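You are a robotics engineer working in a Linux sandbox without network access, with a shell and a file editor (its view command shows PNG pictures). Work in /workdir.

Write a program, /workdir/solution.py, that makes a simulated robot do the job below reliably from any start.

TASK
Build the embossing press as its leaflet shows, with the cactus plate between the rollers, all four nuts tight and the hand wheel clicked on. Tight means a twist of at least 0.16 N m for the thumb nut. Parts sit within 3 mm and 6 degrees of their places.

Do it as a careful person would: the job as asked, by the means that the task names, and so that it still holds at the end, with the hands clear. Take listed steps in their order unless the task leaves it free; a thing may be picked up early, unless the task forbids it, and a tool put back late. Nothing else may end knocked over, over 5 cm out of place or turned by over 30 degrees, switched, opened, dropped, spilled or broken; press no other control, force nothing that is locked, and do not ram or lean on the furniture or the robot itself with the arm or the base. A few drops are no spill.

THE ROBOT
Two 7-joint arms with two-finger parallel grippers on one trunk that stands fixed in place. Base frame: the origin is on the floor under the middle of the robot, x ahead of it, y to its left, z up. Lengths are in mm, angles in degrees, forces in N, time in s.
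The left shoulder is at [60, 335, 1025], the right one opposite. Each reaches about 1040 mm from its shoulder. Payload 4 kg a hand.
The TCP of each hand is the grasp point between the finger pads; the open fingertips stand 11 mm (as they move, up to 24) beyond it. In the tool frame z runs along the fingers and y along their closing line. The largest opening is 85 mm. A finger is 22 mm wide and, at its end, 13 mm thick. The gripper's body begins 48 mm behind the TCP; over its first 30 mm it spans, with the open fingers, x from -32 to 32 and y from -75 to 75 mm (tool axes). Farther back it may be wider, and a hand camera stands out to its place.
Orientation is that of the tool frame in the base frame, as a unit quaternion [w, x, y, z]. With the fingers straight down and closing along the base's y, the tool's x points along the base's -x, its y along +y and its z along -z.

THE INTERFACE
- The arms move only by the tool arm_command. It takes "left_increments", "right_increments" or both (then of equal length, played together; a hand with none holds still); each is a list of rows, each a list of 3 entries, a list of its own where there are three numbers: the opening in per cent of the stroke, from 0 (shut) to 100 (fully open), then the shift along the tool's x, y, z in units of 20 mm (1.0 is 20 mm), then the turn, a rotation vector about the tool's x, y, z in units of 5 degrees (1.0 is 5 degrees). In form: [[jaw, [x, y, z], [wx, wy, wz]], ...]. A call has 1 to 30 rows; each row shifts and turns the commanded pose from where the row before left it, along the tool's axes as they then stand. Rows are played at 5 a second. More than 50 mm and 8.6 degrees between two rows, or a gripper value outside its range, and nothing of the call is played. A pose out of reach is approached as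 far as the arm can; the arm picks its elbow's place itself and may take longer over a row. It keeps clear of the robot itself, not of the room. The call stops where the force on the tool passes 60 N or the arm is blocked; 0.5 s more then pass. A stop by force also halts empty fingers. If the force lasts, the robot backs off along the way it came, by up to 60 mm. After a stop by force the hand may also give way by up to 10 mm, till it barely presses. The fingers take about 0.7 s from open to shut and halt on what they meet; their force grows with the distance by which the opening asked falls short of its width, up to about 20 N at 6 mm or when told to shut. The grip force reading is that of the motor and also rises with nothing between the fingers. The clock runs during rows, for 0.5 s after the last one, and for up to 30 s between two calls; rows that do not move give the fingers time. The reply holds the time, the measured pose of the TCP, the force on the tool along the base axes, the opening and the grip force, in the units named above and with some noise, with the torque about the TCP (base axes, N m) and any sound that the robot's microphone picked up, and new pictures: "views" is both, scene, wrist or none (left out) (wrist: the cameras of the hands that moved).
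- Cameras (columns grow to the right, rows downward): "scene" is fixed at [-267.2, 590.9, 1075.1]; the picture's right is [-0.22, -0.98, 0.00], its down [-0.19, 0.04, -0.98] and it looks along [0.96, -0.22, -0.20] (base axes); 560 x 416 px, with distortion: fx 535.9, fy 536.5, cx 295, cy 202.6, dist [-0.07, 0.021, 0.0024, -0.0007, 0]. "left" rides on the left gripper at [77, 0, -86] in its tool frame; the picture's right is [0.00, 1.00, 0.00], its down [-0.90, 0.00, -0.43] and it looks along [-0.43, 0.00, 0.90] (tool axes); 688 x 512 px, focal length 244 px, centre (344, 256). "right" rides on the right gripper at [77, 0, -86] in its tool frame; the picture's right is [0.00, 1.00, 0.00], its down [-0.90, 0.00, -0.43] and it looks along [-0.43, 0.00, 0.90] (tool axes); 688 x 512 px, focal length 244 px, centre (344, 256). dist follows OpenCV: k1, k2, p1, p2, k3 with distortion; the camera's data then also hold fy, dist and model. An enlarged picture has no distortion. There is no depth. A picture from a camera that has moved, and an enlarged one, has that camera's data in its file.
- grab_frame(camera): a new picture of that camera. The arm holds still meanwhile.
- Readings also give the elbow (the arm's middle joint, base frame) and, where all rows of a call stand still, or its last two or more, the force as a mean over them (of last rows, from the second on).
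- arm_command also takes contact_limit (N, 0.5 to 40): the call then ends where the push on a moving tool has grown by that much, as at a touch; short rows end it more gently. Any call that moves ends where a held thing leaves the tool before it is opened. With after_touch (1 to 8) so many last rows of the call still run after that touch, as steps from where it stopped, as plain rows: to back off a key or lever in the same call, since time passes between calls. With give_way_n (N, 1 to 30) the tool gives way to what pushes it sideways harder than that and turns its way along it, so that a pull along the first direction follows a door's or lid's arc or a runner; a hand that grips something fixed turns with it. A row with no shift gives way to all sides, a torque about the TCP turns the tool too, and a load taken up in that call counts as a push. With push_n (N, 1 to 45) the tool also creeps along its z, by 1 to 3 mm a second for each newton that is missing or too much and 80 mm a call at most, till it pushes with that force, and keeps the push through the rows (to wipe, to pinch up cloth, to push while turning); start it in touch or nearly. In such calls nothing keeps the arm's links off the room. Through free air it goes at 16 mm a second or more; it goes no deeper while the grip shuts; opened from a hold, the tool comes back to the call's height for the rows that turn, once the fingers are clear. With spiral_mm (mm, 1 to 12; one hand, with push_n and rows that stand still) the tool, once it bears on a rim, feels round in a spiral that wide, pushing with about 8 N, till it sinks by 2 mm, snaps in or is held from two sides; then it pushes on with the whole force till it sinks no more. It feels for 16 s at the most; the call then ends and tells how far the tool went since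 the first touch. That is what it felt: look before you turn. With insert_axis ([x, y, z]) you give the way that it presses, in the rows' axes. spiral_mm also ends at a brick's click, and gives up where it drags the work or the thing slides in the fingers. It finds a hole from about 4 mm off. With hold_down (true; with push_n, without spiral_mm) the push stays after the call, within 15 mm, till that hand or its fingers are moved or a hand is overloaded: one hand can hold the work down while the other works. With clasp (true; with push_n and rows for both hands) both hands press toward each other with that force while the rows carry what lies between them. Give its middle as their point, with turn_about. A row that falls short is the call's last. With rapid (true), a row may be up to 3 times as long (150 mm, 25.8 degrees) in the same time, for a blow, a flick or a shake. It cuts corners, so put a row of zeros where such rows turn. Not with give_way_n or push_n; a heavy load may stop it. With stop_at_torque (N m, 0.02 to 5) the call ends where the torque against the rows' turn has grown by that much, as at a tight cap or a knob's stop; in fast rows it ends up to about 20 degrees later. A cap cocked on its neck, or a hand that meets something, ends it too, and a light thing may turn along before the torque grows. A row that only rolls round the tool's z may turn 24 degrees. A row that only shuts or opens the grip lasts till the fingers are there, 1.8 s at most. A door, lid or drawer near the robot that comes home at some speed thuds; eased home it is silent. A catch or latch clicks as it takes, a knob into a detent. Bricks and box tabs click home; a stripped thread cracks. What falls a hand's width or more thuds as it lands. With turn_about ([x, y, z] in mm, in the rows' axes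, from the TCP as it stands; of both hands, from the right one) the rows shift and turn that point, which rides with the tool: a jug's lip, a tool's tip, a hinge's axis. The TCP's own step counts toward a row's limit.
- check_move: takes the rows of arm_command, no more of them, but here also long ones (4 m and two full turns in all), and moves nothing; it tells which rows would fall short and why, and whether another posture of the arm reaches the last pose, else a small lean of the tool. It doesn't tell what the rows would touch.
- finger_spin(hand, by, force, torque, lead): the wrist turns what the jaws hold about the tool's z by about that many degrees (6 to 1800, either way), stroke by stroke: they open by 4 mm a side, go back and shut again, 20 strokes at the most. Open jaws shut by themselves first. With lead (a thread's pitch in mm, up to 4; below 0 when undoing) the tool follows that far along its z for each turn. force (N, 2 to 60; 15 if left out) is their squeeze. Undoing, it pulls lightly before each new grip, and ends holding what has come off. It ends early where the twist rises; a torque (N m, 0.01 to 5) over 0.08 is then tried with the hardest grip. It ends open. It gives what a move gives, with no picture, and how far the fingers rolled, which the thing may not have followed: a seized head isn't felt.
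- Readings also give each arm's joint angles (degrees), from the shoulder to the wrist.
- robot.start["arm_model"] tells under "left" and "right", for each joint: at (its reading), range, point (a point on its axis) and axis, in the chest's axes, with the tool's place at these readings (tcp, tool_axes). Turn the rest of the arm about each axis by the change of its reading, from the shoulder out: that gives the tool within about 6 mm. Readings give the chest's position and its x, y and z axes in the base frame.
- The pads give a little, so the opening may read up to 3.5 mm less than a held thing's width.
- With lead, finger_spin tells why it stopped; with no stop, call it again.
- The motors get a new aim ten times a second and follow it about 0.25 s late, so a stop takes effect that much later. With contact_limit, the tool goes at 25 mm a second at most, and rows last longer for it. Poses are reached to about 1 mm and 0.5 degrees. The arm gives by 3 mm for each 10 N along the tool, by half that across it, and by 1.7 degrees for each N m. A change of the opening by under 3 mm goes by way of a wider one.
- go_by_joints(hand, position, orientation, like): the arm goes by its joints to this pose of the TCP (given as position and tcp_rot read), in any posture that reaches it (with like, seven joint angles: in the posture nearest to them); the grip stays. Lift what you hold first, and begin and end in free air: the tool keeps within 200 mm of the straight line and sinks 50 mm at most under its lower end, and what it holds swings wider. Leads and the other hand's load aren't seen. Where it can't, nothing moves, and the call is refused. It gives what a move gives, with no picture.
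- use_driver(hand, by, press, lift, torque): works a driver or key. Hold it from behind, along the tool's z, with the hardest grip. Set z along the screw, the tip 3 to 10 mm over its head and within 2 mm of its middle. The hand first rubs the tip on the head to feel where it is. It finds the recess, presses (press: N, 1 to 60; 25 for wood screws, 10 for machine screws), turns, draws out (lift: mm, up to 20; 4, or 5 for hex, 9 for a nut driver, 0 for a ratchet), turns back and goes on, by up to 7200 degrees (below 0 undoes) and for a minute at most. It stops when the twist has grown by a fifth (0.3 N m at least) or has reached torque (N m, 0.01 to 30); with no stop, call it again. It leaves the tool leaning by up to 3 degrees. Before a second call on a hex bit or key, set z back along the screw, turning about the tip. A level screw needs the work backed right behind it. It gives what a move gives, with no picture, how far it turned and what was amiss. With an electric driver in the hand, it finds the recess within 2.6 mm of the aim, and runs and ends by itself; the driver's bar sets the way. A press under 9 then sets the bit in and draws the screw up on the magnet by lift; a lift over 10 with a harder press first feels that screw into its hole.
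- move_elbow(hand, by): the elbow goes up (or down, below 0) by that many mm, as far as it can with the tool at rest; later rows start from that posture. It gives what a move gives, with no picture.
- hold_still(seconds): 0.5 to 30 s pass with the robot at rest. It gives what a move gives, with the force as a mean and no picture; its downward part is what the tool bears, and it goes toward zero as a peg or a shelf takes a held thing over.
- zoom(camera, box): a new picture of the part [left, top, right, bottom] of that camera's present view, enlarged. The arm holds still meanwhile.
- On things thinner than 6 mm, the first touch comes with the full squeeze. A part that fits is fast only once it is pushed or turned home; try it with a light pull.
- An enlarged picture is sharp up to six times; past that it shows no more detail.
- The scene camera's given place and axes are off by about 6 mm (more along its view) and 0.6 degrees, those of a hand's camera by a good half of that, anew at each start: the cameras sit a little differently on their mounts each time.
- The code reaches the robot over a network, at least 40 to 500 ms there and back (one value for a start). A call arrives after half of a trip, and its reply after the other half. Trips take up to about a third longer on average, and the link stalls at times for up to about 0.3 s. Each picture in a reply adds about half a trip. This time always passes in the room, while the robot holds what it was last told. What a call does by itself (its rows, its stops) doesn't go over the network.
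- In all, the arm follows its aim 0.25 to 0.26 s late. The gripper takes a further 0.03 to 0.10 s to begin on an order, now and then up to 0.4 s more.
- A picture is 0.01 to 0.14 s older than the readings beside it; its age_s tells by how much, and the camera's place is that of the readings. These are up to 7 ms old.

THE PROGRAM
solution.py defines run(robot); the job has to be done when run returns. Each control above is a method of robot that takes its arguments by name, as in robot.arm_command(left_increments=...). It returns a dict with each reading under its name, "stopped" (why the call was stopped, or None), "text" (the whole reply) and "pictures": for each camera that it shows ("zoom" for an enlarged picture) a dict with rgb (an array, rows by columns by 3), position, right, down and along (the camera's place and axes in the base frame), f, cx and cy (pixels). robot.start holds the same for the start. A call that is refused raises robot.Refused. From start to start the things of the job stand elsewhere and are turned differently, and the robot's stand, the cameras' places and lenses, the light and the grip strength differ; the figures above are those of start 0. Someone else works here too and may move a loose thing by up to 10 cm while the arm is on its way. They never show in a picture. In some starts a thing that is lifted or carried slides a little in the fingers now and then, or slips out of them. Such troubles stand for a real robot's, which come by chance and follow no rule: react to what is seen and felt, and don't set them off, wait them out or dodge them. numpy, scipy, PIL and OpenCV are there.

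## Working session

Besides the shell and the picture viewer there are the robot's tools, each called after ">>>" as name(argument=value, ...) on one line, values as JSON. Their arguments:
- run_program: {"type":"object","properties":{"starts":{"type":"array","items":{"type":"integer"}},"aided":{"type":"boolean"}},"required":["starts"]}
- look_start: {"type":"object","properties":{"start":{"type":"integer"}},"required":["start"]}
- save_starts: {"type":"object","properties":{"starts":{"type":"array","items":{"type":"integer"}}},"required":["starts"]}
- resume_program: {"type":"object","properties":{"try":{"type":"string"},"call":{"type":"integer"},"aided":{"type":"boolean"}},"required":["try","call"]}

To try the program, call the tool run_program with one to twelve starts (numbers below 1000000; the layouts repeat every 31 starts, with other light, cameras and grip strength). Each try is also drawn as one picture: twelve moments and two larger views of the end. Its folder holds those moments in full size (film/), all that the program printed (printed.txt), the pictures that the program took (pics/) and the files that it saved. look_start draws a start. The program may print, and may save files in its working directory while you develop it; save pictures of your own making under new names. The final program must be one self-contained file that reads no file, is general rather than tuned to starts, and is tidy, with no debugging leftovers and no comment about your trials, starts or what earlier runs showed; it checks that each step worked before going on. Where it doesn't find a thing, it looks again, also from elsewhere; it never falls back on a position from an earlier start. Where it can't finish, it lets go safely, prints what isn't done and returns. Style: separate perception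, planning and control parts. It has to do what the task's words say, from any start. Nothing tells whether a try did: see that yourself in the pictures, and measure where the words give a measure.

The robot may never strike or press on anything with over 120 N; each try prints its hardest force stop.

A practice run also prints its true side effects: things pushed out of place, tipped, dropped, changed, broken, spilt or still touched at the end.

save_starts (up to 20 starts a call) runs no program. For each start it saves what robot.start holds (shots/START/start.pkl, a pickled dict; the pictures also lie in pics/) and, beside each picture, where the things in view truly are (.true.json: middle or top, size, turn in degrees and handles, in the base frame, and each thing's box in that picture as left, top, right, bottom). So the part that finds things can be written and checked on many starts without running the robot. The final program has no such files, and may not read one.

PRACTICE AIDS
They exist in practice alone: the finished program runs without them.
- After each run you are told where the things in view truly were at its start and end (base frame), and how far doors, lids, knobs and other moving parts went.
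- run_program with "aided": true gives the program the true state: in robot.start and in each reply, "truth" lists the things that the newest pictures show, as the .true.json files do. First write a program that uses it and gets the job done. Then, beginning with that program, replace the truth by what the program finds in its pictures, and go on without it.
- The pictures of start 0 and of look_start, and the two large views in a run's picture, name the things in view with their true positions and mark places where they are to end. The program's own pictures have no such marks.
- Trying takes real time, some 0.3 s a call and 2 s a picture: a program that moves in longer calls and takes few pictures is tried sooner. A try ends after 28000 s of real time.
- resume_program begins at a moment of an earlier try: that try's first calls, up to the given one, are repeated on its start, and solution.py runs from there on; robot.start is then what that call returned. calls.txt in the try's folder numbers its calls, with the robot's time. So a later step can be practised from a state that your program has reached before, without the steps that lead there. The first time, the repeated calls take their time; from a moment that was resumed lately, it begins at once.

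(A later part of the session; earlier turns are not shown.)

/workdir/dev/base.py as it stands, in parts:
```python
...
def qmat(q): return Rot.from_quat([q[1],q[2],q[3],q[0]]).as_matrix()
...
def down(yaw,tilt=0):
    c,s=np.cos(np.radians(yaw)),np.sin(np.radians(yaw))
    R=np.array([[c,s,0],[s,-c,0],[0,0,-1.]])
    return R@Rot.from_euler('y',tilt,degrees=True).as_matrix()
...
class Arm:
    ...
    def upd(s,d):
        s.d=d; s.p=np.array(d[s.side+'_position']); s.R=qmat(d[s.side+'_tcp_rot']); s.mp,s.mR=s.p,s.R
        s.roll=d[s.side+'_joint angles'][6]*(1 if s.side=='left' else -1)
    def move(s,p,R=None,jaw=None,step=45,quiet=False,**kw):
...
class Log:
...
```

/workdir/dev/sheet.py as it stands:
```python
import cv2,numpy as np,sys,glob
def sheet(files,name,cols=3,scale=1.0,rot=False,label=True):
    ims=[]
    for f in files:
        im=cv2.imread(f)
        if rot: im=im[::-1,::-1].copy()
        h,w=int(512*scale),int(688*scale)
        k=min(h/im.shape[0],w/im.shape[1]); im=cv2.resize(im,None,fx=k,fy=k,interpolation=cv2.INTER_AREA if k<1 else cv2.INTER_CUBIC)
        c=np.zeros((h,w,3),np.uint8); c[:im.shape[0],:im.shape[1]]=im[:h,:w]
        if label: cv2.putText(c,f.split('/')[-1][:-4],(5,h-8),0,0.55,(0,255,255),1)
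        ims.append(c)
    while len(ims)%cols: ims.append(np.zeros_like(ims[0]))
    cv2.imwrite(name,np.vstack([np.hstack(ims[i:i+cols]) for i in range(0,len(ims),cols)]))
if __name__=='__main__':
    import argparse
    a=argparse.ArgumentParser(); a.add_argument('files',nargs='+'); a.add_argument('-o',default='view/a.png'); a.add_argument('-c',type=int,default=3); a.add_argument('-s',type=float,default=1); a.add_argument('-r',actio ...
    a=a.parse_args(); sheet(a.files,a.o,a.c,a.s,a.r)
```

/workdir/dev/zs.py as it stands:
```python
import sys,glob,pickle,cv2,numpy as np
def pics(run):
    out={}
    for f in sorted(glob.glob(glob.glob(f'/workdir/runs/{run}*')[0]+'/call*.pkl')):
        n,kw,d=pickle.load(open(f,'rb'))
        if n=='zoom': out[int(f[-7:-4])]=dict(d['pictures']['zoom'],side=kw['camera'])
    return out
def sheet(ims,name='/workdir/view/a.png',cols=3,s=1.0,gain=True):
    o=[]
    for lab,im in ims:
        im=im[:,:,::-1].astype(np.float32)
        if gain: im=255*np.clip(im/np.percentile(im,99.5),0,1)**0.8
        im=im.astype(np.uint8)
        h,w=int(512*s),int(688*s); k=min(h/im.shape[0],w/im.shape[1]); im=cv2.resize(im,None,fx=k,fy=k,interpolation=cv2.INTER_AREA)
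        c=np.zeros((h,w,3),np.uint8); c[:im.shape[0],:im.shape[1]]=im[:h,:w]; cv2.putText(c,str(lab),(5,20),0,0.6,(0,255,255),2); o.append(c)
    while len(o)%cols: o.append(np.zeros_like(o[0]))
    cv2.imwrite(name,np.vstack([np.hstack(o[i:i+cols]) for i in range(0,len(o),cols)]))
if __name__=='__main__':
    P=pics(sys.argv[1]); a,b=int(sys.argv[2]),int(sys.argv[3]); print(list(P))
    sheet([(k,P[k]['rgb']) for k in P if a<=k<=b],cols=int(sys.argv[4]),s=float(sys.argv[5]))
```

View /workdir/view/a.png

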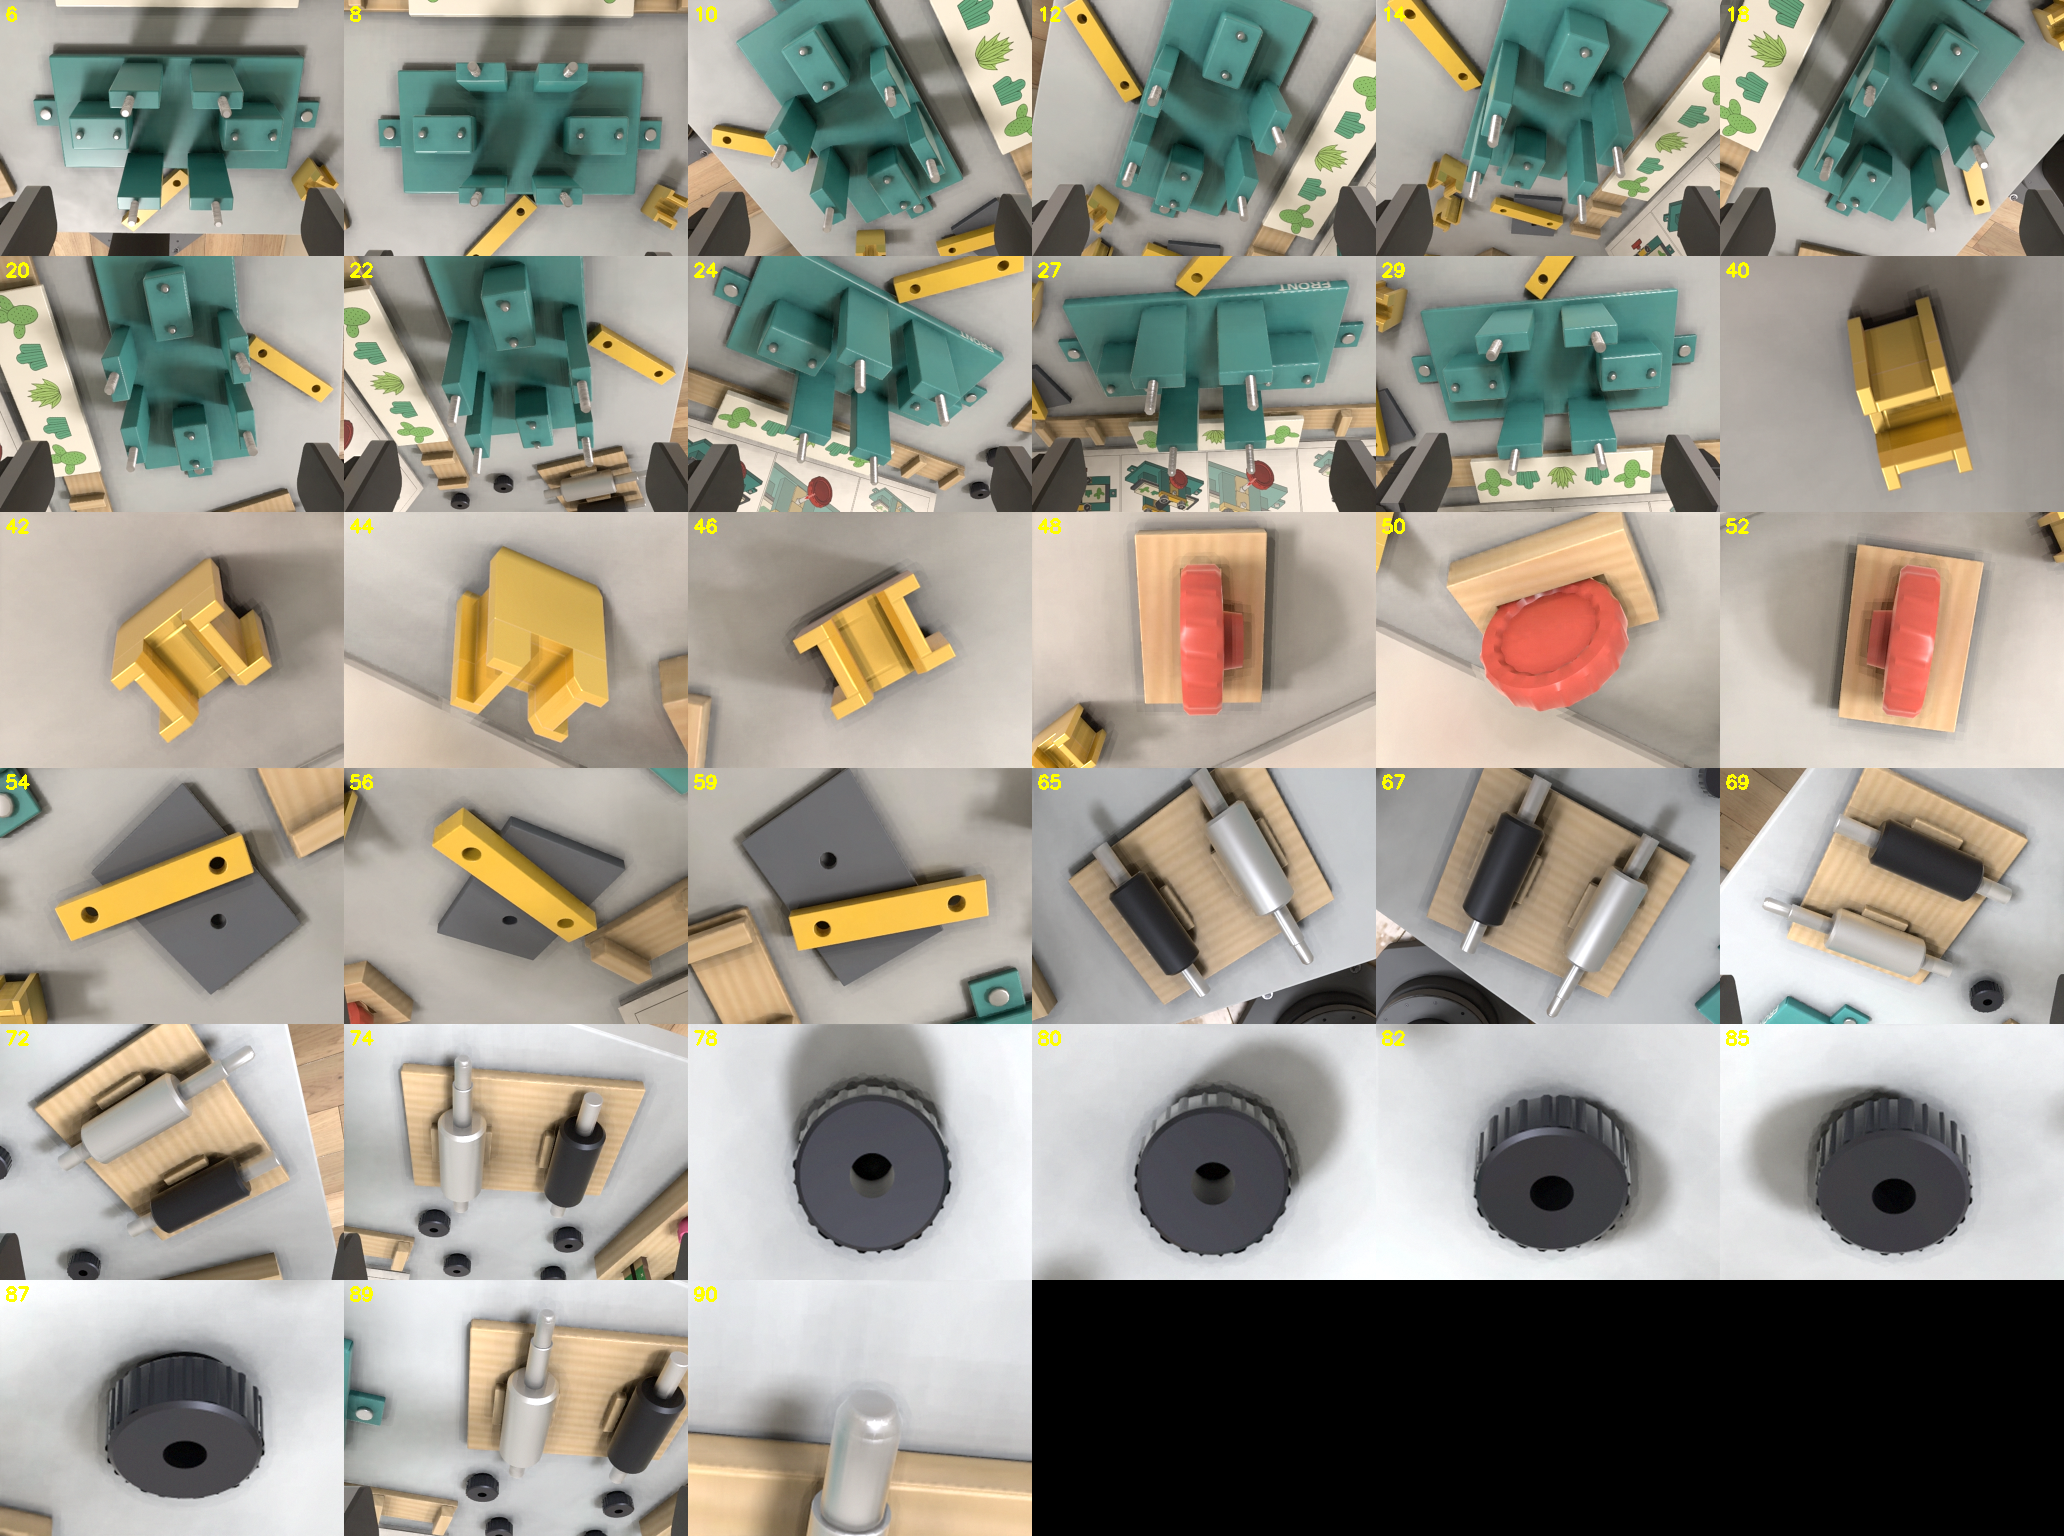

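```bash
cd /workdir; grep -n "stopped" -B12 runs/007_start2/log.txt | grep -E "stopped|right_(pos|force|joint|elbow)" | cut -c1-250; python3 - <<'E'
import pickle,numpy as np,sys
sys.path.insert(0,'dev')
from base import *
for i in range(28,38):
    n,kw,d=pickle.load(open(f'runs/007_start2/call{i:03d}.pkl','rb'))
    if n!='arm_command': continue
    R=qmat(d['right_tcp_rot']); r=kw['right_increments']
    print(i,len(r),np.round(R@np.array(r[0][1])*20*len(r),2),np.round(np.array(r[0][2])*5*len(r),2),d['right_position'],d['right_tcp_rot'],d['right_joint angles'])
E
tail -c 300 runs/007_start2/printed.txt; grep -c . runs/007_start2/log.txt; grep -o "real .*" runs/007_start2/log.txt | awk '{s+=$2} END {print s}'
```

```text
583-right_force: [0.7, -0.5, 0.0]
587-right_joint angles: [-10.8, 53.4, -2.7, 44.7, -0.7, 95.7, 3.7]
588-right_elbow: [390.8, -398.0, 1275.5]
595:stopped in row 25 (right hand): the arm was blocked (forearm on something outside); the commanded pose is now the measured one
608-right_force: [0.2, -0.4, -0.5]
612-right_joint angles: [-10.4, 54.4, -1.5, 46.8, -1.6, 91.6, -1.2]
613-right_elbow: [395.1, -399.3, 1270.1]
620:stopped in row 3 (right hand): the arm was blocked (forearm on something outside); the commanded pose is now the measured one
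635-right_force: [-0.7, 0.7, 0.6]
639-right_joint angles: [-19.8, 39.9, -13.6, 81.3, 10.2, 59.9, 63.7]
640-right_elbow: [310.5, -425.7, 1347.1]
647:stopped in row 9 (right hand): the arm was blocked (forearm on something outside); the commanded pose is now the measured one
28 4 [ 71.22  -5.06 -35.73] [-0.29 24.86 -0.05] [617.6, -96.2, 903.0] [0.0, 0.043, 0.999, 0.002] [5.1, 53.2, -42.2, 60.8, 33.4, 76.9, 132.9]
30 1 [3.01 1.99 1.  ] [ 0.23 -0.01  0.07] [620.5, -93.6, 903.6] [0.001, 0.045, 0.999, 0.0] [5.6, 53.6, -42.0, 59.7, 33.5, 77.3, 133.0]
31 1 [ 0.1 -0.6  0.4] [ 0.    0.11 -0.16] [621.3, -95.1, 904.5] [0.001, 0.044, 0.999, 0.0] [5.5, 53.6, -42.0, 59.7, 33.6, 77.3, 133.1]
32 1 [-0.7  0.9 -0.5] [ 0.    0.11 -0.04] [621.2, -94.6, 904.6] [0.001, 0.045, 0.999, 0.0] [5.6, 53.6, -42.0, 59.7, 33.6, 77.4, 133.1]
33 1 [-0.61  0.39 -0.6 ] [ 0.    0.11 -0.16] [618.7, -94.8, 902.1] [-0.003, 0.04, 0.999, -0.001] [5.8, 53.9, -42.1, 59.3, 33.5, 78.0, 133.6]
34 1 [2.19 0.58 1.92] [-0.13 -0.34  0.41] [623.4, -93.9, 905.2] [0.001, 0.044, 0.999, 0.0] [5.7, 53.7, -42.0, 59.0, 33.5, 77.8, 133.3]
35 1 [-2.2 -0.3 -1.2] [ 0.    0.11 -0.04] [621.8, -94.7, 905.3] [0.001, 0.044, 0.999, 0.001] [5.6, 53.6, -42.0, 59.6, 33.5, 77.4, 133.1]
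36 1 [-0.3  0.5 -1.3] [ 0.12  0.11 -0.04] [621.5, -93.0, 901.7] [0.001, 0.044, 0.999, 0.0] [5.7, 53.7, -42.0, 59.7, 33.6, 77.3, 133.0]
37 1 [ 1.70e-01 -1.00e-02  2.83e+01] [0. 0. 0.] [619.8, -91.7, 929.6] [-0.002, 0.045, 0.999, 0.0] [6.3, 52.5, -42.3, 56.6, 32.7, 81.2, 133.9]
1337
168.8
```

```bash
cd /workdir; python3 dev/sheet.py shots/2/pics/000_right.png shots/2/pics/000_scene.png shots/1/pics/000_scene.png runs/005_start2/pics/033_right.png -c 2 -o view/a.png; ls runs/007_start2/film
```

```text
00_0s.png
01_15s.png
02_28s.png
03_38s.png
04_53s.png
05_68s.png
06_83s.png
07_100s.png
08_116s.png
09_130s.png
10_151s.png
11_172s.png
```

View /workdir/view/a.png

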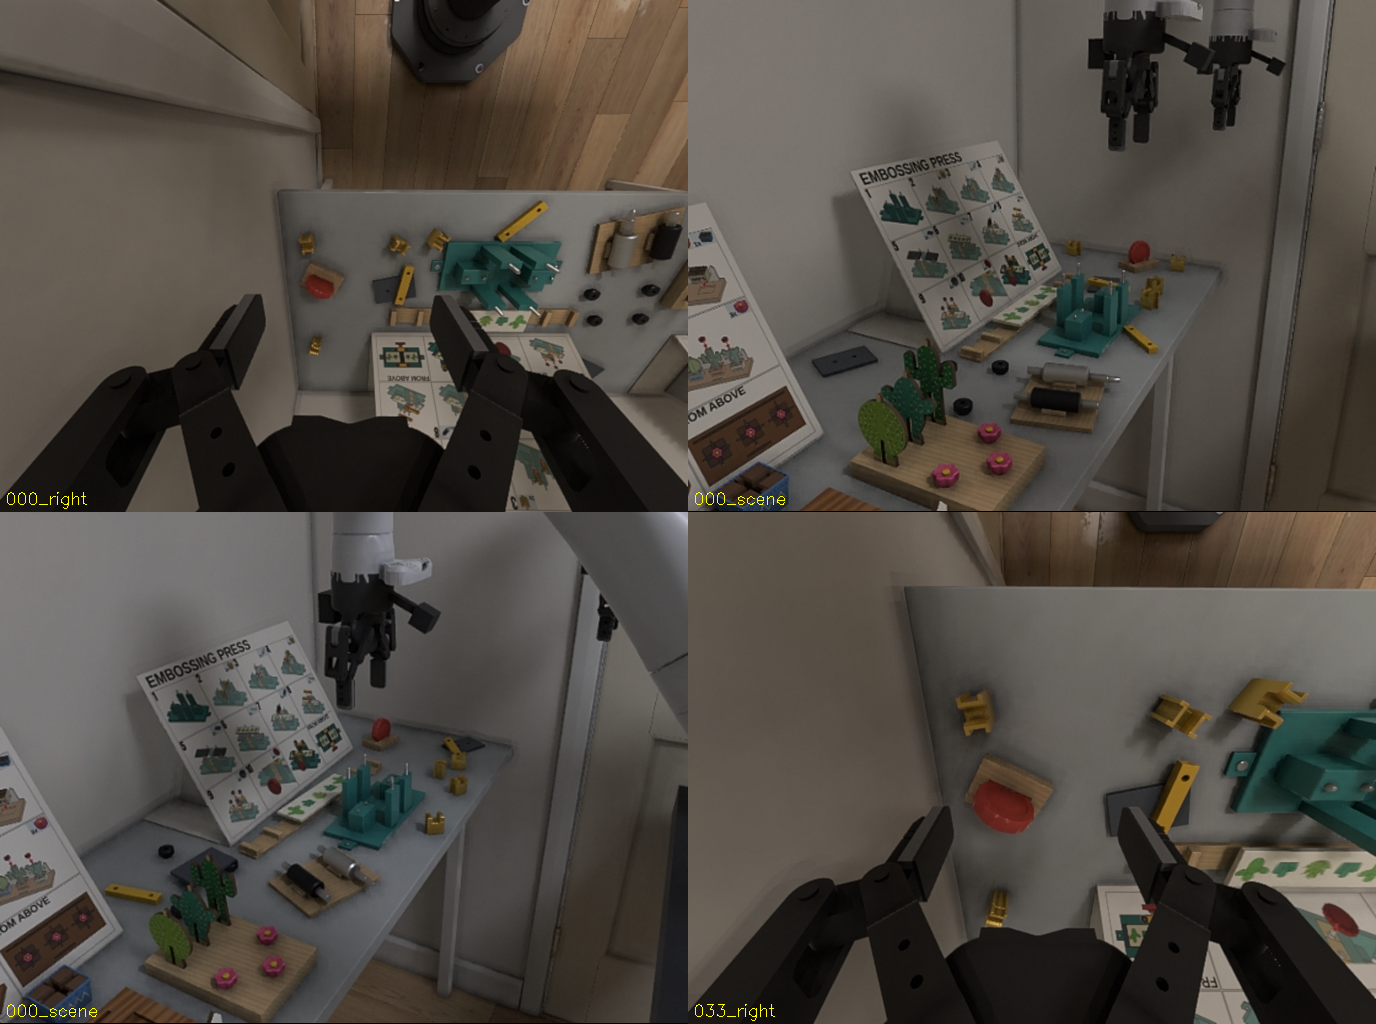

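```bash
cd /workdir; cat > dev/meas.py <<'E'
import numpy as np, cv2, sys
sys.path.insert(0,'/workdir/dev')
from zs import pics, sheet
from scipy.spatial.transform import Rotation as Rot
def rv(v): return Rot.from_rotvec(v).as_matrix()
class M:
    def __init__(s): s.P=[]; s.T=[]; s.sol=[]; s.cyl=[]
    def line(s,a,b,n=8):
        a,b=np.array(a,float),np.array(b,float); t=(np.arange(n)+1)/(n+1)
        s.P.append(a+t[:,None]*(b-a)); s.T.append(np.tile((b-a)/np.linalg.norm(b-a),(n,1)))
    def solid(s,x,y,z):
        s.sol.append((np.vstack([np.eye(3),-np.eye(3)]),np.array([x[1],y[1],z[1],-x[0],-y[0],-z[0]],float)))
    def box(s,x,y,z,n=8,bottom=True):
        x,y,z=sorted(x),sorted(y),sorted(z); s.solid(x,y,z)
        for a in y:
            for b in z[0 if bottom else 1:]: s.line([x[0],a,b],[x[1],a,b],n)
        for a in x:
            for b in z[0 if bottom else 1:]: s.line([a,y[0],b],[a,y[1],b],n)
            for b in y: s.line([a,b,z[0]],[a,b,z[1]],n)
    def circle(s,c,ax,r,n=16):
        e=np.eye(3); u,v=e[(ax+1)%3],e[(ax+2)%3]; t=np.arange(n)*2*np.pi/n
        s.P.append(np.array(c)+r*(np.cos(t)[:,None]*u+np.sin(t)[:,None]*v)); s.T.append(-np.sin(t)[:,None]*u+np.cos(t)[:,None]*v)
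    def cylinder(s,c,ax,r,a,b,ends=(1,1),n=8,nc=16):
        e=np.eye(3); u,v,w=e[(ax+1)%3],e[(ax+2)%3],e[ax]; t=np.arange(16)*np.pi/8; c=np.array(c,float)
        N=np.vstack([np.cos(t)[:,None]*u+np.sin(t)[:,None]*v,w,-w]); s.sol.append((N,N@c+np.r_[np.full(16,r*.98),b,-a]))
        if ends[0]: s.circle(c+a*w,ax,r,nc)
        if ends[1]: s.circle(c+b*w,ax,r,nc)
        s.cyl.append((c+a*w,c+b*w,r,n))
    def samples(s,eye):
        P,T=list(s.P),list(s.T)
        for a,b,r,n in s.cyl:
            w=(b-a)/np.linalg.norm(b-a); e=eye-a; e=e-w*(e@w); d=np.linalg.norm(e); e/=d; k=r/d; t=(np.arange(n)+1)/(n+1)
            for sg in (1,-1):
                P.append(a+t[:,None]*(b-a)+r*(k*e+sg*np.sqrt(1-k*k)*np.cross(w,e))); T.append(np.tile(w,(n,1)))
        return np.vstack(P),np.vstack(T)
    def visible(s,P,eye,eps=.25):
        ok=np.ones(len(P),bool); D=eye-P
        for N,d in s.sol:
            num=d-eps-P@N.T; den=D@N.T+1e-12; t=num/den
            ok&=~(np.where(den<0,t,0).max(1)<np.where(den>0,t,1).min(1))
        return ok
def cam(p,cal):
    A=np.array([p['right'],p['down'],p['along']]).T; U,_,V=np.linalg.svd(A); A=U@V
    return np.array(p['position'])+A@cal[:3],A@rv(cal[3:6]/100),p['f']*(1+cal[6]/100)
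def proj(p,c,P):
    q=(P-c[0])@c[1]; return q[:,:2]/q[:,2:]*c[2]+[p['cx']-OFF,p['cy']-OFF]
OFF=0.5
def fit(build,par,free,views,ranges,poseV=False,show=None,verbose=True,sig={}):
    keys=list(free)
    for p in views:
        if 'L' not in p: p['L']=cv2.GaussianBlur(np.log(p['rgb'].astype(np.float32)+12),(0,0),0.8)
        p.setdefault('d',np.zeros(6))
    def geo(par,p,dv=None):
        m=build(par); R=Rot.from_euler('ZYX',[par['yaw'],par.get('pitch',0),par.get('rol',0)],degrees=True).as_matrix(); t=np.array([par['X'],par['Y'],par['Z']])
        cal=np.array([par.get(p['side'][0]+'c%d'%i,0) for i in range(7)],float); cal[:6]+=p['d'] if dv is None else dv
        c=cam(p,cal); eye=R.T@(c[0]-t); P,T=m.samples(eye)
        return m,eye,P,proj(p,c,P@R.T+t),proj(p,c,(P+T*.1)@R.T+t),c[2]/np.linalg.norm(c[0]-t)
    for rg in ranges:
        Js,rs,ws=[],[],[]; nv=len(views)*6*poseV
        for iv,p in enumerate(views):
            m,eye,P,uv,uv2,sc=geo(par,p); d=uv2-uv; ln=np.linalg.norm(d,axis=1); n=np.c_[-d[:,1],d[:,0]]/ln[:,None]
            h,w=p['rgb'].shape[:2]; ok=m.visible(P,eye)&(uv[:,0]>5)&(uv[:,0]<w-5)&(uv[:,1]>5)&(uv[:,1]<h-5)&(ln>.03*sc)
            R=max(3,rg*sc); s=np.linspace(-R,R,41); g=(uv[:,None]+s[None,:,None]*n[:,None]).astype(np.float32)
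            pr=cv2.remap(p['L'],g[...,0],g[...,1],cv2.INTER_LINEAR,borderMode=cv2.BORDER_REPLICATE)
            G=np.linalg.norm(np.gradient(pr,s,axis=1),axis=2); k=(G*np.exp(-(s/R)**2)).argmax(1); i=np.arange(len(k))
            for _ in range(3):
                k=np.clip(k,1,39); k=k+(G[i,k+1]>G[i,k])-(G[i,k-1]>G[i,k])*1
            ok&=(k>0)&(k<40); k=np.clip(k,1,39); a,b,c=G[i,k-1],G[i,k],G[i,k+1]
            r=s[k]+np.clip(.5*(a-c)/(a-2*b+c-1e-9),-1,1)*(s[1]-s[0]); ok&=b>.025
            J=np.zeros((len(P),len(keys)+nv))
            for j,kk in enumerate(keys):
                q=dict(par); q[kk]=q.get(kk,0)+.01; J[:,j]=((geo(q,p)[3]-uv)*n).sum(1)/.01
            if poseV:
                for j in range(6):
                    dv=p['d'].copy(); dv[j]+=.01; J[:,len(keys)+iv*6+j]=((geo(par,p,dv)[3]-uv)*n).sum(1)/.01
            Js.append(J[ok]/sc); rs.append(r[ok]/sc); ws.append(np.minimum(b[ok]/.15,1)); p['uv']=uv[ok]; p['hit']=(uv+n*r[:,None])[ok]; p['res']=r[ok]/sc
        J,r,w0=np.vstack(Js),np.concatenate(rs),np.concatenate(ws); x=np.zeros(J.shape[1])
        pw=np.r_[[1/sig.get(k,10)**2 for k in keys],np.tile([1/.15**2]*3+[1/.12**2]*3,nv//6)]
        x0=np.r_[[par.get(k,0) if k in sig and k[1]=='c' else 0 for k in keys],np.concatenate([p['d'] for p in views])[:nv]]
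        for _ in range(6):
            e=r-J@x; w=w0/(1+(e/(rg*.3))**2)/.4**2
            H=J.T@(J*w[:,None])+np.diag(pw); x=np.linalg.solve(H,J.T@(w*r)-pw*x0)
        for j,kk in enumerate(keys): par[kk]=par.get(kk,0)+x[j]
        if poseV:
            for iv,p in enumerate(views): p['d']=p['d']+x[len(keys)+iv*6:][:6]
    sd=np.sqrt(np.diag(np.linalg.inv(H)))
    if verbose: print(' '.join(f'{k}={par[k]:.2f}' for k in keys),'| med',np.round(np.median(abs(r)),3),len(r))
    if show:
        ims=[]
        for i in show:
            p=views[i]; im=p['rgb'].astype(np.float32); im=(255*np.clip(im/np.percentile(im,99.5),0,1)**.8).astype(np.uint8)
            for u in p['uv']: cv2.circle(im,tuple(np.round(u*16).astype(int)),16,(255,0,255),-1,cv2.LINE_AA,4)
            ims.append((i,im))
        sheet(ims,cols=min(3,len(ims)) if len(ims)!=4 else 2,gain=False)
    return par
def back(p,uv,z,cal=np.zeros(7)):
    c=cam(p,cal); d=c[1]@np.r_[(np.array(uv)-[p['cx']-OFF,p['cy']-OFF])/c[2],1]; return c[0]+d*(z-c[0][2])/d[2]
def tri(obs,cal=np.zeros(7)):
    A=np.zeros((3,3)); b=np.zeros(3)
    for p,uv in obs:
        c=cam(p,cal); d=c[1]@np.r_[(np.array(uv)-[p['cx']-OFF,p['cy']-OFF])/c[2],1]; d/=np.linalg.norm(d); Q=np.eye(3)-np.outer(d,d); A+=Q; b+=Q@c[0]
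    return np.linalg.solve(A,b)
E
cat > /tmp/f0.py <<'E'
import sys; sys.path.insert(0,'/workdir/dev')
from meas import *
P=pics('007'); a,b=P[6],P[8]
def t(n,u,v): print(n,np.round(tri([(a,np.array(u)*2),(b,(np.array(v)-[344,0])*2)]),1))
t('base BR',(50,56),(399,71)); t('base BL',(305,56),(643,71)); t('base FR',(63,167),(404,191))
t('stud',(127,109),(474,70)); t('stud',(224,109),(571,70)); t('studF',(134,217),(478,203))
t('post',(109,92),(457,63));t('post',(159,92),(506,63));t('post',(111,108),(457,78))
t('ped',(70,118),(413,115)); t('ped',(73,149),(414,152)); t('pin',(79,136),(423,134)); t('pin',(118,136),(463,134)); t('bolt',(45,116),(388,133))
E
python3 /tmp/f0.py
```

```text
base BR [685.6  -7.2 749.8]
base BL [ 685.8 -203.   750.1]
base FR [588.9  -6.6 754.4]
stud [674.3 -75.4 829.5]
stud [ 674.3 -132.2  829.5]
studF [594.2 -75.9 828.2]
post [680.3 -63.5 817. ]
post [680.3 -93.8 817. ]
post [671.  -64.  819.9]
ped [649.8 -27.4 787. ]
ped [623.3 -26.  784.9]
pin [636.5 -33.7 789.3]
pin [636.6 -62.3 789.3]
bolt [636.7   3.3 752.9]
```

```bash
cd /workdir; cat > /tmp/f1.py <<'E'
import sys,pickle; sys.path.insert(0,'/workdir/dev')
from meas import *
P=pics('007'); V=[P[k] for k in (6,8,10,12,14,18,20,22,24,27,29)]
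def build(p):
    m=M(); m.box((-p['L'],p['L']),(-p['W'],p['W2']),(0,p['h']),14)
    for s in (1,-1):
        for t in (1,-1):
            m.box((s*p['x0'],s*p['x1']),(t*p['y0'],t*p['y1']),(p['h'],p['H']),8)
            m.cylinder((s*p['sx'],t*p['sy'],0),2,p['sr'],p['H'],p['Hs'],(0,1),5,8)
        m.box((s*p['p0'],s*p['p1']),(-p['py'],p['py']),(p['h'],p['Hp']),8)
        for k in ('n0','n1'): m.cylinder((s*p[k],0,0),2,p['nr'],p['Hp'],p['Hn'],(0,1),2,8)
        m.box((s*p['L'],s*p['tl']),(-p['tw'],p['tw']),(0,p['th']),4)
    return m
par=dict(X=637,Y=-104,Z=740,yaw=-90,L=98,W=49,W2=49,h=12,x0=10,x1=40,y0=33,y1=45,H=78,sx=28,sy=39,sr=3,Hs=96,p0=36,p1=80,py=14,Hp=45,n0=42,n1=71,nr=2.5,Hn=50,tl=118,tw=11,th=4)
cal=['rc%d'%i for i in range(6)]
sig={k:(3 if int(k[2])<3 else .5) for k in cal}
keys=[k for k in par if k!='Z']
fit(build,par,keys[:3]+cal,V,[6,6,5],sig=sig)
fit(build,par,keys+cal,V,[5,5,4,4,3,3,2,2,1.5],sig=sig,show=[0,1,3,6,8,9])
pickle.dump(par,open('/tmp/fpar.pkl','wb'))
E
time python3 /tmp/f1.py
```

```text
X=634.90 Y=-101.28 yaw=-88.82 rc0=-4.22 rc1=1.92 rc2=-0.32 rc3=-0.09 rc4=0.77 rc5=-2.36 | med 1.093 6347
X=634.95 Y=-101.19 yaw=-89.24 L=96.85 W=48.64 W2=49.39 h=8.47 x0=10.27 x1=40.71 y0=33.30 y1=44.43 H=71.20 sx=28.20 sy=38.89 sr=2.88 Hs=91.14 p0=35.39 p1=77.15 py=13.26 Hp=40.72 n0=42.77 n1=70.08 nr=1.63 Hn=45.81 tl=115.97 tw=11.24 th=3.59 rc0=-3.54 rc1=-2.71 rc2=6.64 rc3=-0.91 rc4=0.48 rc5=-1.81 | med 0.369 6371
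real	0m18.895s
user	0m19.379s
sys	0m0.596s
```

View /workdir/view/a.png

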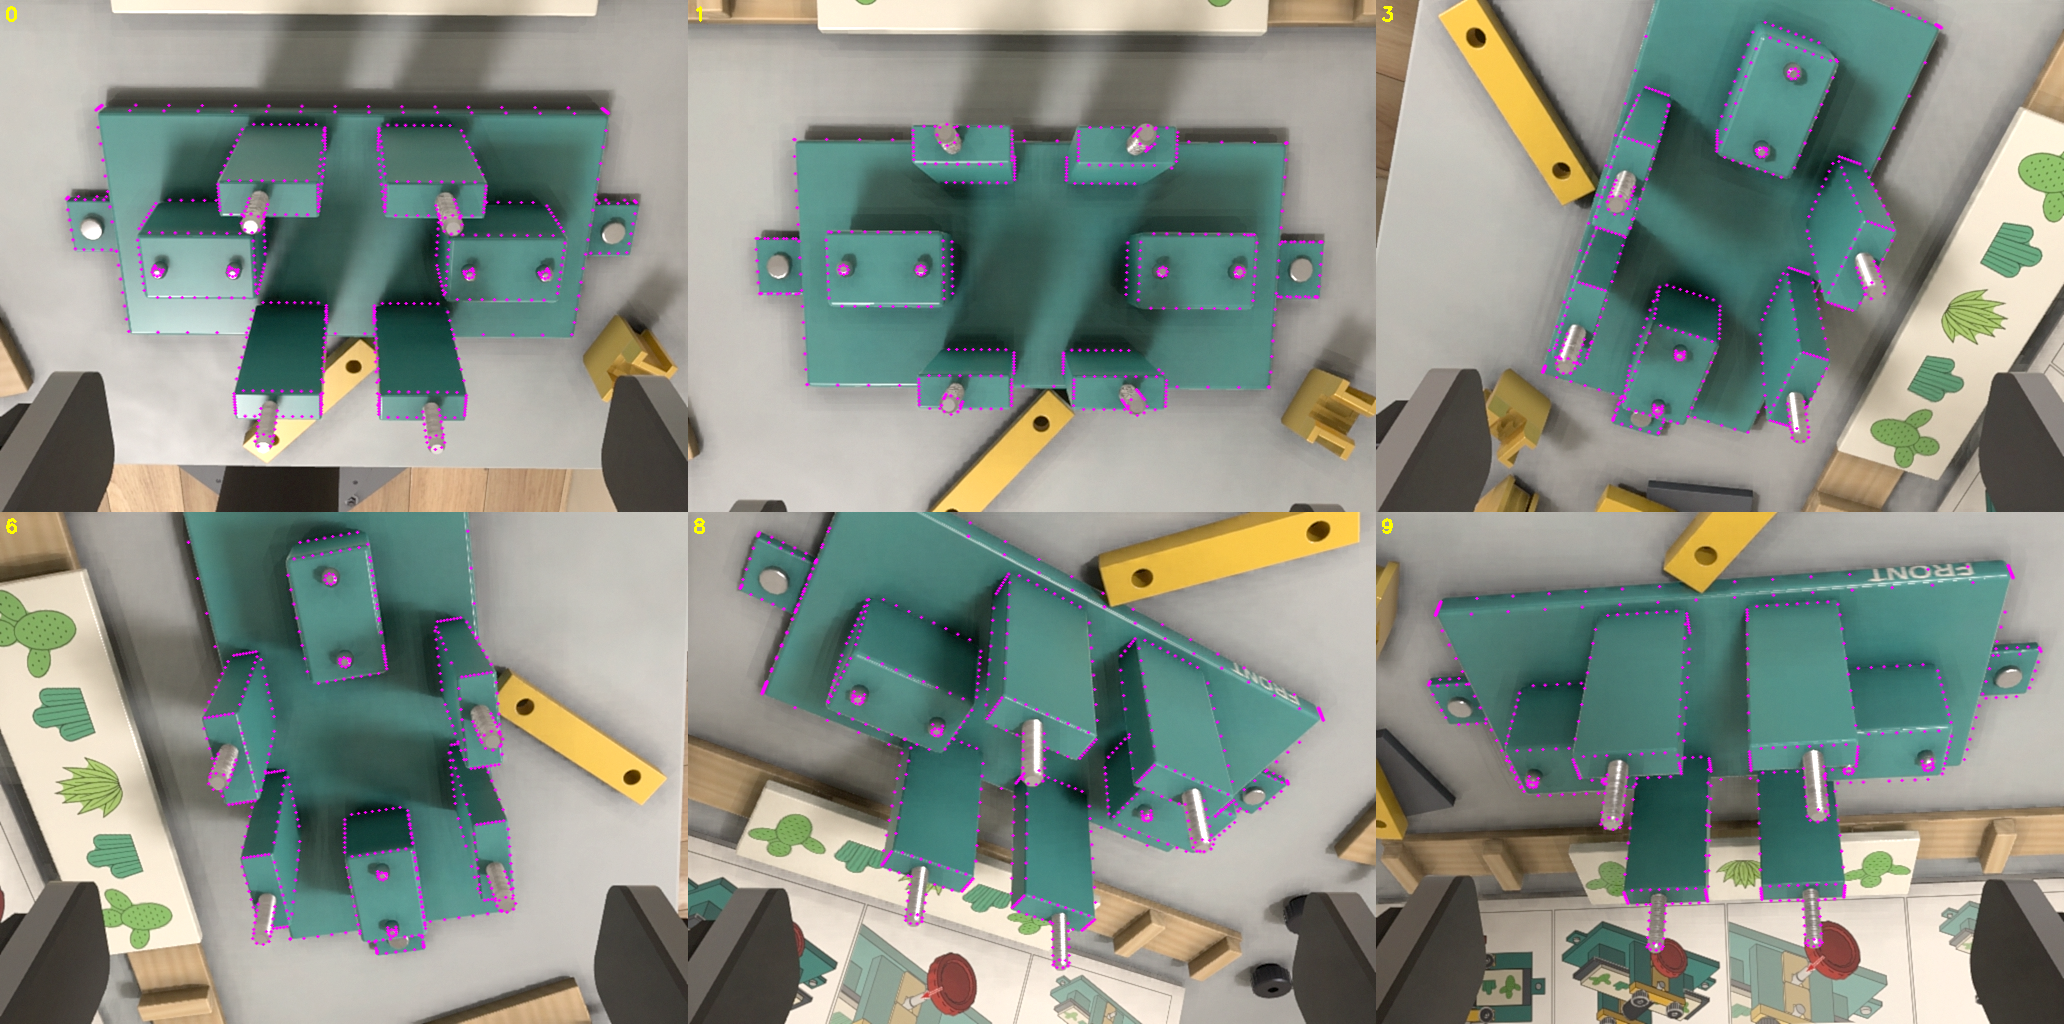

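```bash
cd /workdir; cat > /tmp/f2.py <<'E'
exec(open('/tmp/f1.py').read().split("fit(build")[0])
par=pickle.load(open('/tmp/fpar.pkl','rb'))
fit(build,par,keys+cal+['Z'],V,[2,2,2,1.5,1.5,1],sig=sig)
sig['rc6']=2
fit(build,par,keys+cal+['Z','rc6'],V,[2,2,1.5,1.5,1,1],sig=sig)
print([round(float(np.median(abs(p['res']))),2) for p in V])
fit(build,par,keys+cal+['Z','rc6'],V,[2,2,1.5,1.5,1,1],sig=sig,poseV=True)
for p in V: print(np.round(p['d'],2),round(float(np.median(abs(p['res']))),2),p['age_s'],p['f'],p['cx'],p['cy'])
pickle.dump(par,open('/tmp/fpar2.pkl','wb'))
E
time python3 /tmp/f2.py
```

```text
X=634.94 Y=-101.22 yaw=-89.41 L=96.65 W=48.61 W2=49.32 h=8.34 x0=10.26 x1=40.61 y0=33.22 y1=44.37 H=70.96 sx=28.18 sy=38.82 sr=2.89 Hs=90.90 p0=35.32 p1=76.98 py=13.26 Hp=40.63 n0=42.74 n1=69.90 nr=1.60 Hn=45.63 tl=115.78 tw=11.24 th=3.53 rc0=-2.96 rc1=-2.63 rc2=7.25 rc3=-0.84 rc4=0.26 rc5=-1.57 Z=739.99 | med 0.287 6338
X=634.95 Y=-101.23 yaw=-89.53 L=96.36 W=48.55 W2=49.12 h=8.22 x0=10.24 x1=40.49 y0=33.12 y1=44.29 H=70.64 sx=28.11 sy=38.72 sr=2.89 Hs=90.56 p0=35.25 p1=76.81 py=13.23 Hp=40.43 n0=42.62 n1=69.72 nr=1.60 Hn=45.36 tl=115.54 tw=11.25 th=3.49 rc0=-2.56 rc1=-2.56 rc2=8.77 rc3=-0.79 rc4=0.10 rc5=-1.41 Z=740.11 rc6=-0.32 | med 0.281 6331
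[0.36, 0.22, 0.37, 0.2, 0.26, 0.22, 0.19, 0.57, 0.24, 0.27, 0.5]
X=635.06 Y=-100.72 yaw=-89.71 L=98.39 W=49.68 W2=50.24 h=9.51 x0=10.43 x1=41.40 y0=33.94 y1=45.27 H=73.47 sx=28.75 sy=39.59 sr=2.95 Hs=94.13 p0=36.08 p1=78.74 py=13.52 Hp=42.11 n0=43.57 n1=71.27 nr=1.65 Hn=47.66 tl=118.56 tw=11.59 th=4.06 rc0=-1.93 rc1=-0.88 rc2=1.23 rc3=-0.57 rc4=-0.12 rc5=-1.09 Z=740.21 rc6=-0.44 | med 0.18 6436
[-0.16 -0.34  0.16  0.31 -0.2  -0.03] 0.19 0.035 727.3 347.0 259.0
[-0.09  0.08  0.1   0.01 -0.22 -0.11] 0.16 0.051 714.9 338.1 389.1
[ 0.22  0.18 -0.01 -0.15  0.05  0.09] 0.2 0.023 727.3 357.4 270.9
[ 0.   -0.06 -0.07  0.23  0.08 -0.11] 0.19 0.042 727.3 348.5 256.0
[ 0.03 -0.    0.15  0.11  0.2   0.11] 0.19 0.021 731.6 348.5 254.5
[-0.17 -0.07  0.26 -0.11 -0.19  0.02] 0.19 0.032 727.3 344.0 262.0
[-0.08  0.11 -0.22 -0.04 -0.13 -0.2 ] 0.16 0.054 723.1 341.0 257.5
[ 0.3  -0.02 -0.1   0.02  0.24  0.08] 0.18 0.036 727.3 348.5 256.0
[ 0.12  0.03 -0.08 -0.2   0.22  0.04] 0.2 0.025 735.9 347.0 262.0
[ 0.15  0.19 -0.1  -0.33  0.09  0.1 ] 0.15 0.044 723.1 341.0 251.6
[-0.32 -0.1  -0.08  0.11 -0.14 -0.05] 0.15 0.043 622.4 351.6 257.3
real	0m36.757s
user	0m38.442s
sys	0m0.504s
```

```bash
cd /workdir; for i in 003 004 005 006 008 009 010; do cut -c1-150 runs/005_start2/pics/${i}_zoom.json; echo; done; cat > /tmp/f3.py <<'E'
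exec(open('/tmp/f1.py').read().split("fit(build")[0])
par=pickle.load(open('/tmp/fpar2.pkl','rb')); par['rc6']=0; par['Z']=740
fit(build,par,keys+cal,V,[2.5]*8+[1.5]*4,sig=sig,poseV=True)
fit(build,par,keys+cal+['Z'],V,[1.5]*4+[1]*3,sig=sig,poseV=True,show=[0,1,3,6,8,9])
for p in V: print(np.round(p['d'],2),round(float(np.median(abs(p['res']))),2))
pickle.dump(par,open('/tmp/fpar3.pkl','wb'))
E
time python3 /tmp/f3.py
```

```text
{"position": [622.6, -100.2, 1001.4], "right": [0.0022, 1.0, 0.0028], "down": [0.2163, -0.0032, 0.9763], "along": [0.9764, -0.0015, -0.2163], "f": 143

{"position": [622.6, -100.2, 1001.3], "right": [0.0022, 1.0, 0.0029], "down": [0.2165, -0.0033, 0.9763], "along": [0.9763, -0.0015, -0.2165], "f": 143

{"position": [622.6, -100.2, 1001.2], "right": [0.0022, 1.0, 0.003], "down": [0.2166, -0.0034, 0.9763], "along": [0.9763, -0.0014, -0.2166], "f": 1436

{"position": [622.6, -100.2, 1001.2], "right": [0.0022, 1.0, 0.003], "down": [0.2166, -0.0034, 0.9763], "along": [0.9763, -0.0014, -0.2166], "f": 1436

{"position": [622.6, -100.2, 1001.2], "right": [0.0022, 1.0, 0.0029], "down": [0.2166, -0.0033, 0.9763], "along": [0.9763, -0.0014, -0.2166], "f": 131

{"position": [622.6, -100.2, 1001.2], "right": [0.0022, 1.0, 0.0029], "down": [0.2165, -0.0033, 0.9763], "along": [0.9763, -0.0014, -0.2165], "f": 131

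{"position": [622.6, -100.2, 1001.2], "right": [0.0022, 1.0, 0.0029], "down": [0.2165, -0.0033, 0.9763], "along": [0.9763, -0.0014, -0.2166], "f": 130

X=635.12 Y=-100.69 yaw=-89.65 L=98.04 W=49.42 W2=50.05 h=9.46 x0=10.39 x1=41.26 y0=33.83 y1=45.10 H=73.29 sx=28.67 sy=39.46 sr=2.94 Hs=93.86 p0=35.95 p1=78.45 py=13.48 Hp=41.91 n0=43.44 n1=71.05 nr=1.66 Hn=47.50 tl=118.09 tw=11.51 th=4.01 rc0=-2.01 rc1=-1.02 rc2=1.32 rc3=-0.56 rc4=-0.08 rc5=-1.17 | med 0.216 6450
X=635.08 Y=-100.73 yaw=-89.68 L=98.06 W=49.50 W2=50.05 h=9.40 x0=10.40 x1=41.27 y0=33.81 y1=45.12 H=73.19 sx=28.68 sy=39.47 sr=2.94 Hs=93.80 p0=35.95 p1=78.47 py=13.48 Hp=41.89 n0=43.45 n1=71.03 nr=1.63 Hn=47.44 tl=118.11 tw=11.54 th=4.00 rc0=-1.99 rc1=-0.91 rc2=1.02 rc3=-0.57 rc4=-0.10 rc5=-1.13 Z=740.34 | med 0.176 6434
[-0.16 -0.31  0.14  0.32 -0.2  -0.03] 0.19
[-0.09  0.07  0.12  0.05 -0.2  -0.11] 0.17
[ 0.22  0.17  0.01 -0.16  0.05  0.09] 0.19
[-0.01 -0.05 -0.09  0.22  0.08 -0.09] 0.19
[0.07 0.   0.13 0.1  0.19 0.09] 0.19
[-0.15 -0.07  0.23 -0.11 -0.2   0.01] 0.19
[-0.08  0.11 -0.2  -0.04 -0.12 -0.21] 0.16
[ 0.29 -0.01 -0.07  0.02  0.24  0.1 ] 0.17
[ 0.09  0.01 -0.11 -0.2   0.22  0.04] 0.19
[ 0.14  0.18 -0.09 -0.33  0.09  0.1 ] 0.15
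[-0.31 -0.11 -0.08  0.1  -0.15 -0.05] 0.14
real	0m48.614s
user	0m50.596s
sys	0m0.632s
```

```bash
cd /workdir; cat dev/base.py > solution.py; cat >> solution.py <<'E'
def run(robot):
    robot=Log(robot)
    L=Arm(robot,'left'); A=Arm(robot,'right')
    L.move([330,400,1100],down(100))
    A.move([560,-200,1000],down(20))
    P=np.array([640,-100,900.]); R=down(0)
    A.move(P,R); A.move(P,R)
    rng=np.random.default_rng(0); out=open('out.txt','a')
    def raw(rows,**kw):
        d=robot.arm_command(right_increments=rows,**kw); A.upd(d); return d
    Z=[100,[0,0,0],[0,0,0]]
    for k in range(8):
        v=rng.normal(size=3); v*=.7/np.linalg.norm(v)
        raw([[100,v.tolist(),[0,0,0]],Z,[100,(-v).tolist(),[0,0,0]],Z]); p1=A.p
        z=robot.zoom(camera='right',box=[280,60,408,156]); c=z['pictures']['zoom']
        print('back',np.round(R@v*20),p1,c['position'],c['along'],file=out,flush=True)
    for ax in (0,1):
      for sg in (1,-1):
        o=[]
        for k in range(7):
            v=np.zeros(3); v[ax]=sg*.5/20
            raw([[100,v.tolist(),[0,0,0]],Z]); o.append(np.round(A.p-P,1).tolist())
        print('steps',ax,sg,o,file=out,flush=True)
    o=[]
    raw([[100,[.05,.05,0],[0,0,0]]]); o.append(np.round(A.p-P,1).tolist())
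    for k in range(4):
        A.upd(robot.hold_still(seconds=.5)); o.append(np.round(A.p-P,1).tolist())
    for k in range(4):
        raw([Z]*3); o.append(np.round(A.p-P,1).tolist())
    print('hold',o,file=out,flush=True)
    for rep in range(2):
        o=[]
        for k in range(5):
            raw([[100,[0,0,.1],[0,0,0]]]*3,contact_limit=5); o.append(np.round(A.p-P,1).tolist())
        print('down',o,file=out,flush=True)
        raw([[100,[0,0,-1.5],[0,0,0]]]); print(A.p-P,file=out,flush=True)
E
```

```text
(no output)
```

>>> run_program(starts=[2])

```text
start 2: the program ran to its end; ended at 96 s after 70 calls; force stops 0; side effects: none; picture: runs/008_start2/film.png
truly, at the start (base frame, mm): brass bearing block middle [584.0, -446.0, 756.0], turned -171.0 degrees; brass bearing block middle [587.0, -288.0, 756.0], turned -115.0 degrees; brass bearing block middle [576.0, -223.0, 756.0], turned -27.0 degrees; brass bearing block middle [824.0, -444.0, 756.0], turned 160.0 degrees; steel roller middle [583.0, 94.0, 761.0], turned -76.0 degrees; black roller middle [576.0, 160.0, 761.0], turned -76.0 degrees; cactus embossing plate middle [750.0, -100.0, 759.0], turned -90.0 degrees; feed table middle [909.0, 178.0, 743.0], turned -116.0 degrees; yellow cap bar middle [672.0, -269.0, 751.0], turned 172.0 degrees; feed table middle [686.0, -284.0, 743.0], turned -77.0 degrees; yellow cap bar middle [547.0, -82.0, 745.0], turned 137.0 degrees; thumb nut middle [682.0, 207.0, 747.0], turned 5.0 degrees; thumb nut middle [756.0, 133.0, 747.0], turned -21.0 degrees; thumb nut middle [751.0, 224.0, 747.0], turned -4.0 degrees; thumb nut middle [692.0, 99.0, 747.0], turned 12.0 degrees; red hand wheel middle [667.0, -429.0, 771.0], turned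 -117.0 degrees
truly, at the end (base frame, mm): brass bearing block middle [584.0, -446.0, 756.0], turned -171.0 degrees; brass bearing block middle [587.0, -288.0, 756.0], turned -115.0 degrees; brass bearing block middle [576.0, -223.0, 756.0], turned -27.0 degrees; brass bearing block middle [824.0, -444.0, 756.0], turned 160.0 degrees; steel roller middle [583.0, 94.0, 761.0], turned -76.0 degrees; black roller middle [576.0, 160.0, 761.0], turned -76.0 degrees; cactus embossing plate middle [750.0, -100.0, 759.0], turned -90.0 degrees; feed table middle [909.0, 178.0, 743.0], turned -116.0 degrees; yellow cap bar middle [672.0, -269.0, 751.0], turned 172.0 degrees; feed table middle [686.0, -284.0, 743.0], turned -77.0 degrees; yellow cap bar middle [547.0, -82.0, 745.0], turned 137.0 degrees; thumb nut middle [682.0, 207.0, 747.0], turned 5.0 degrees; thumb nut middle [756.0, 133.0, 747.0], turned -21.0 degrees; thumb nut middle [751.0, 224.0, 747.0], turned -4.0 degrees; thumb nut middle [692.0, 99.0, 747.0], turned 12.0 degrees; red hand wheel middle [667.0, -429.0, 771.0], turned -117.0 degrees
```

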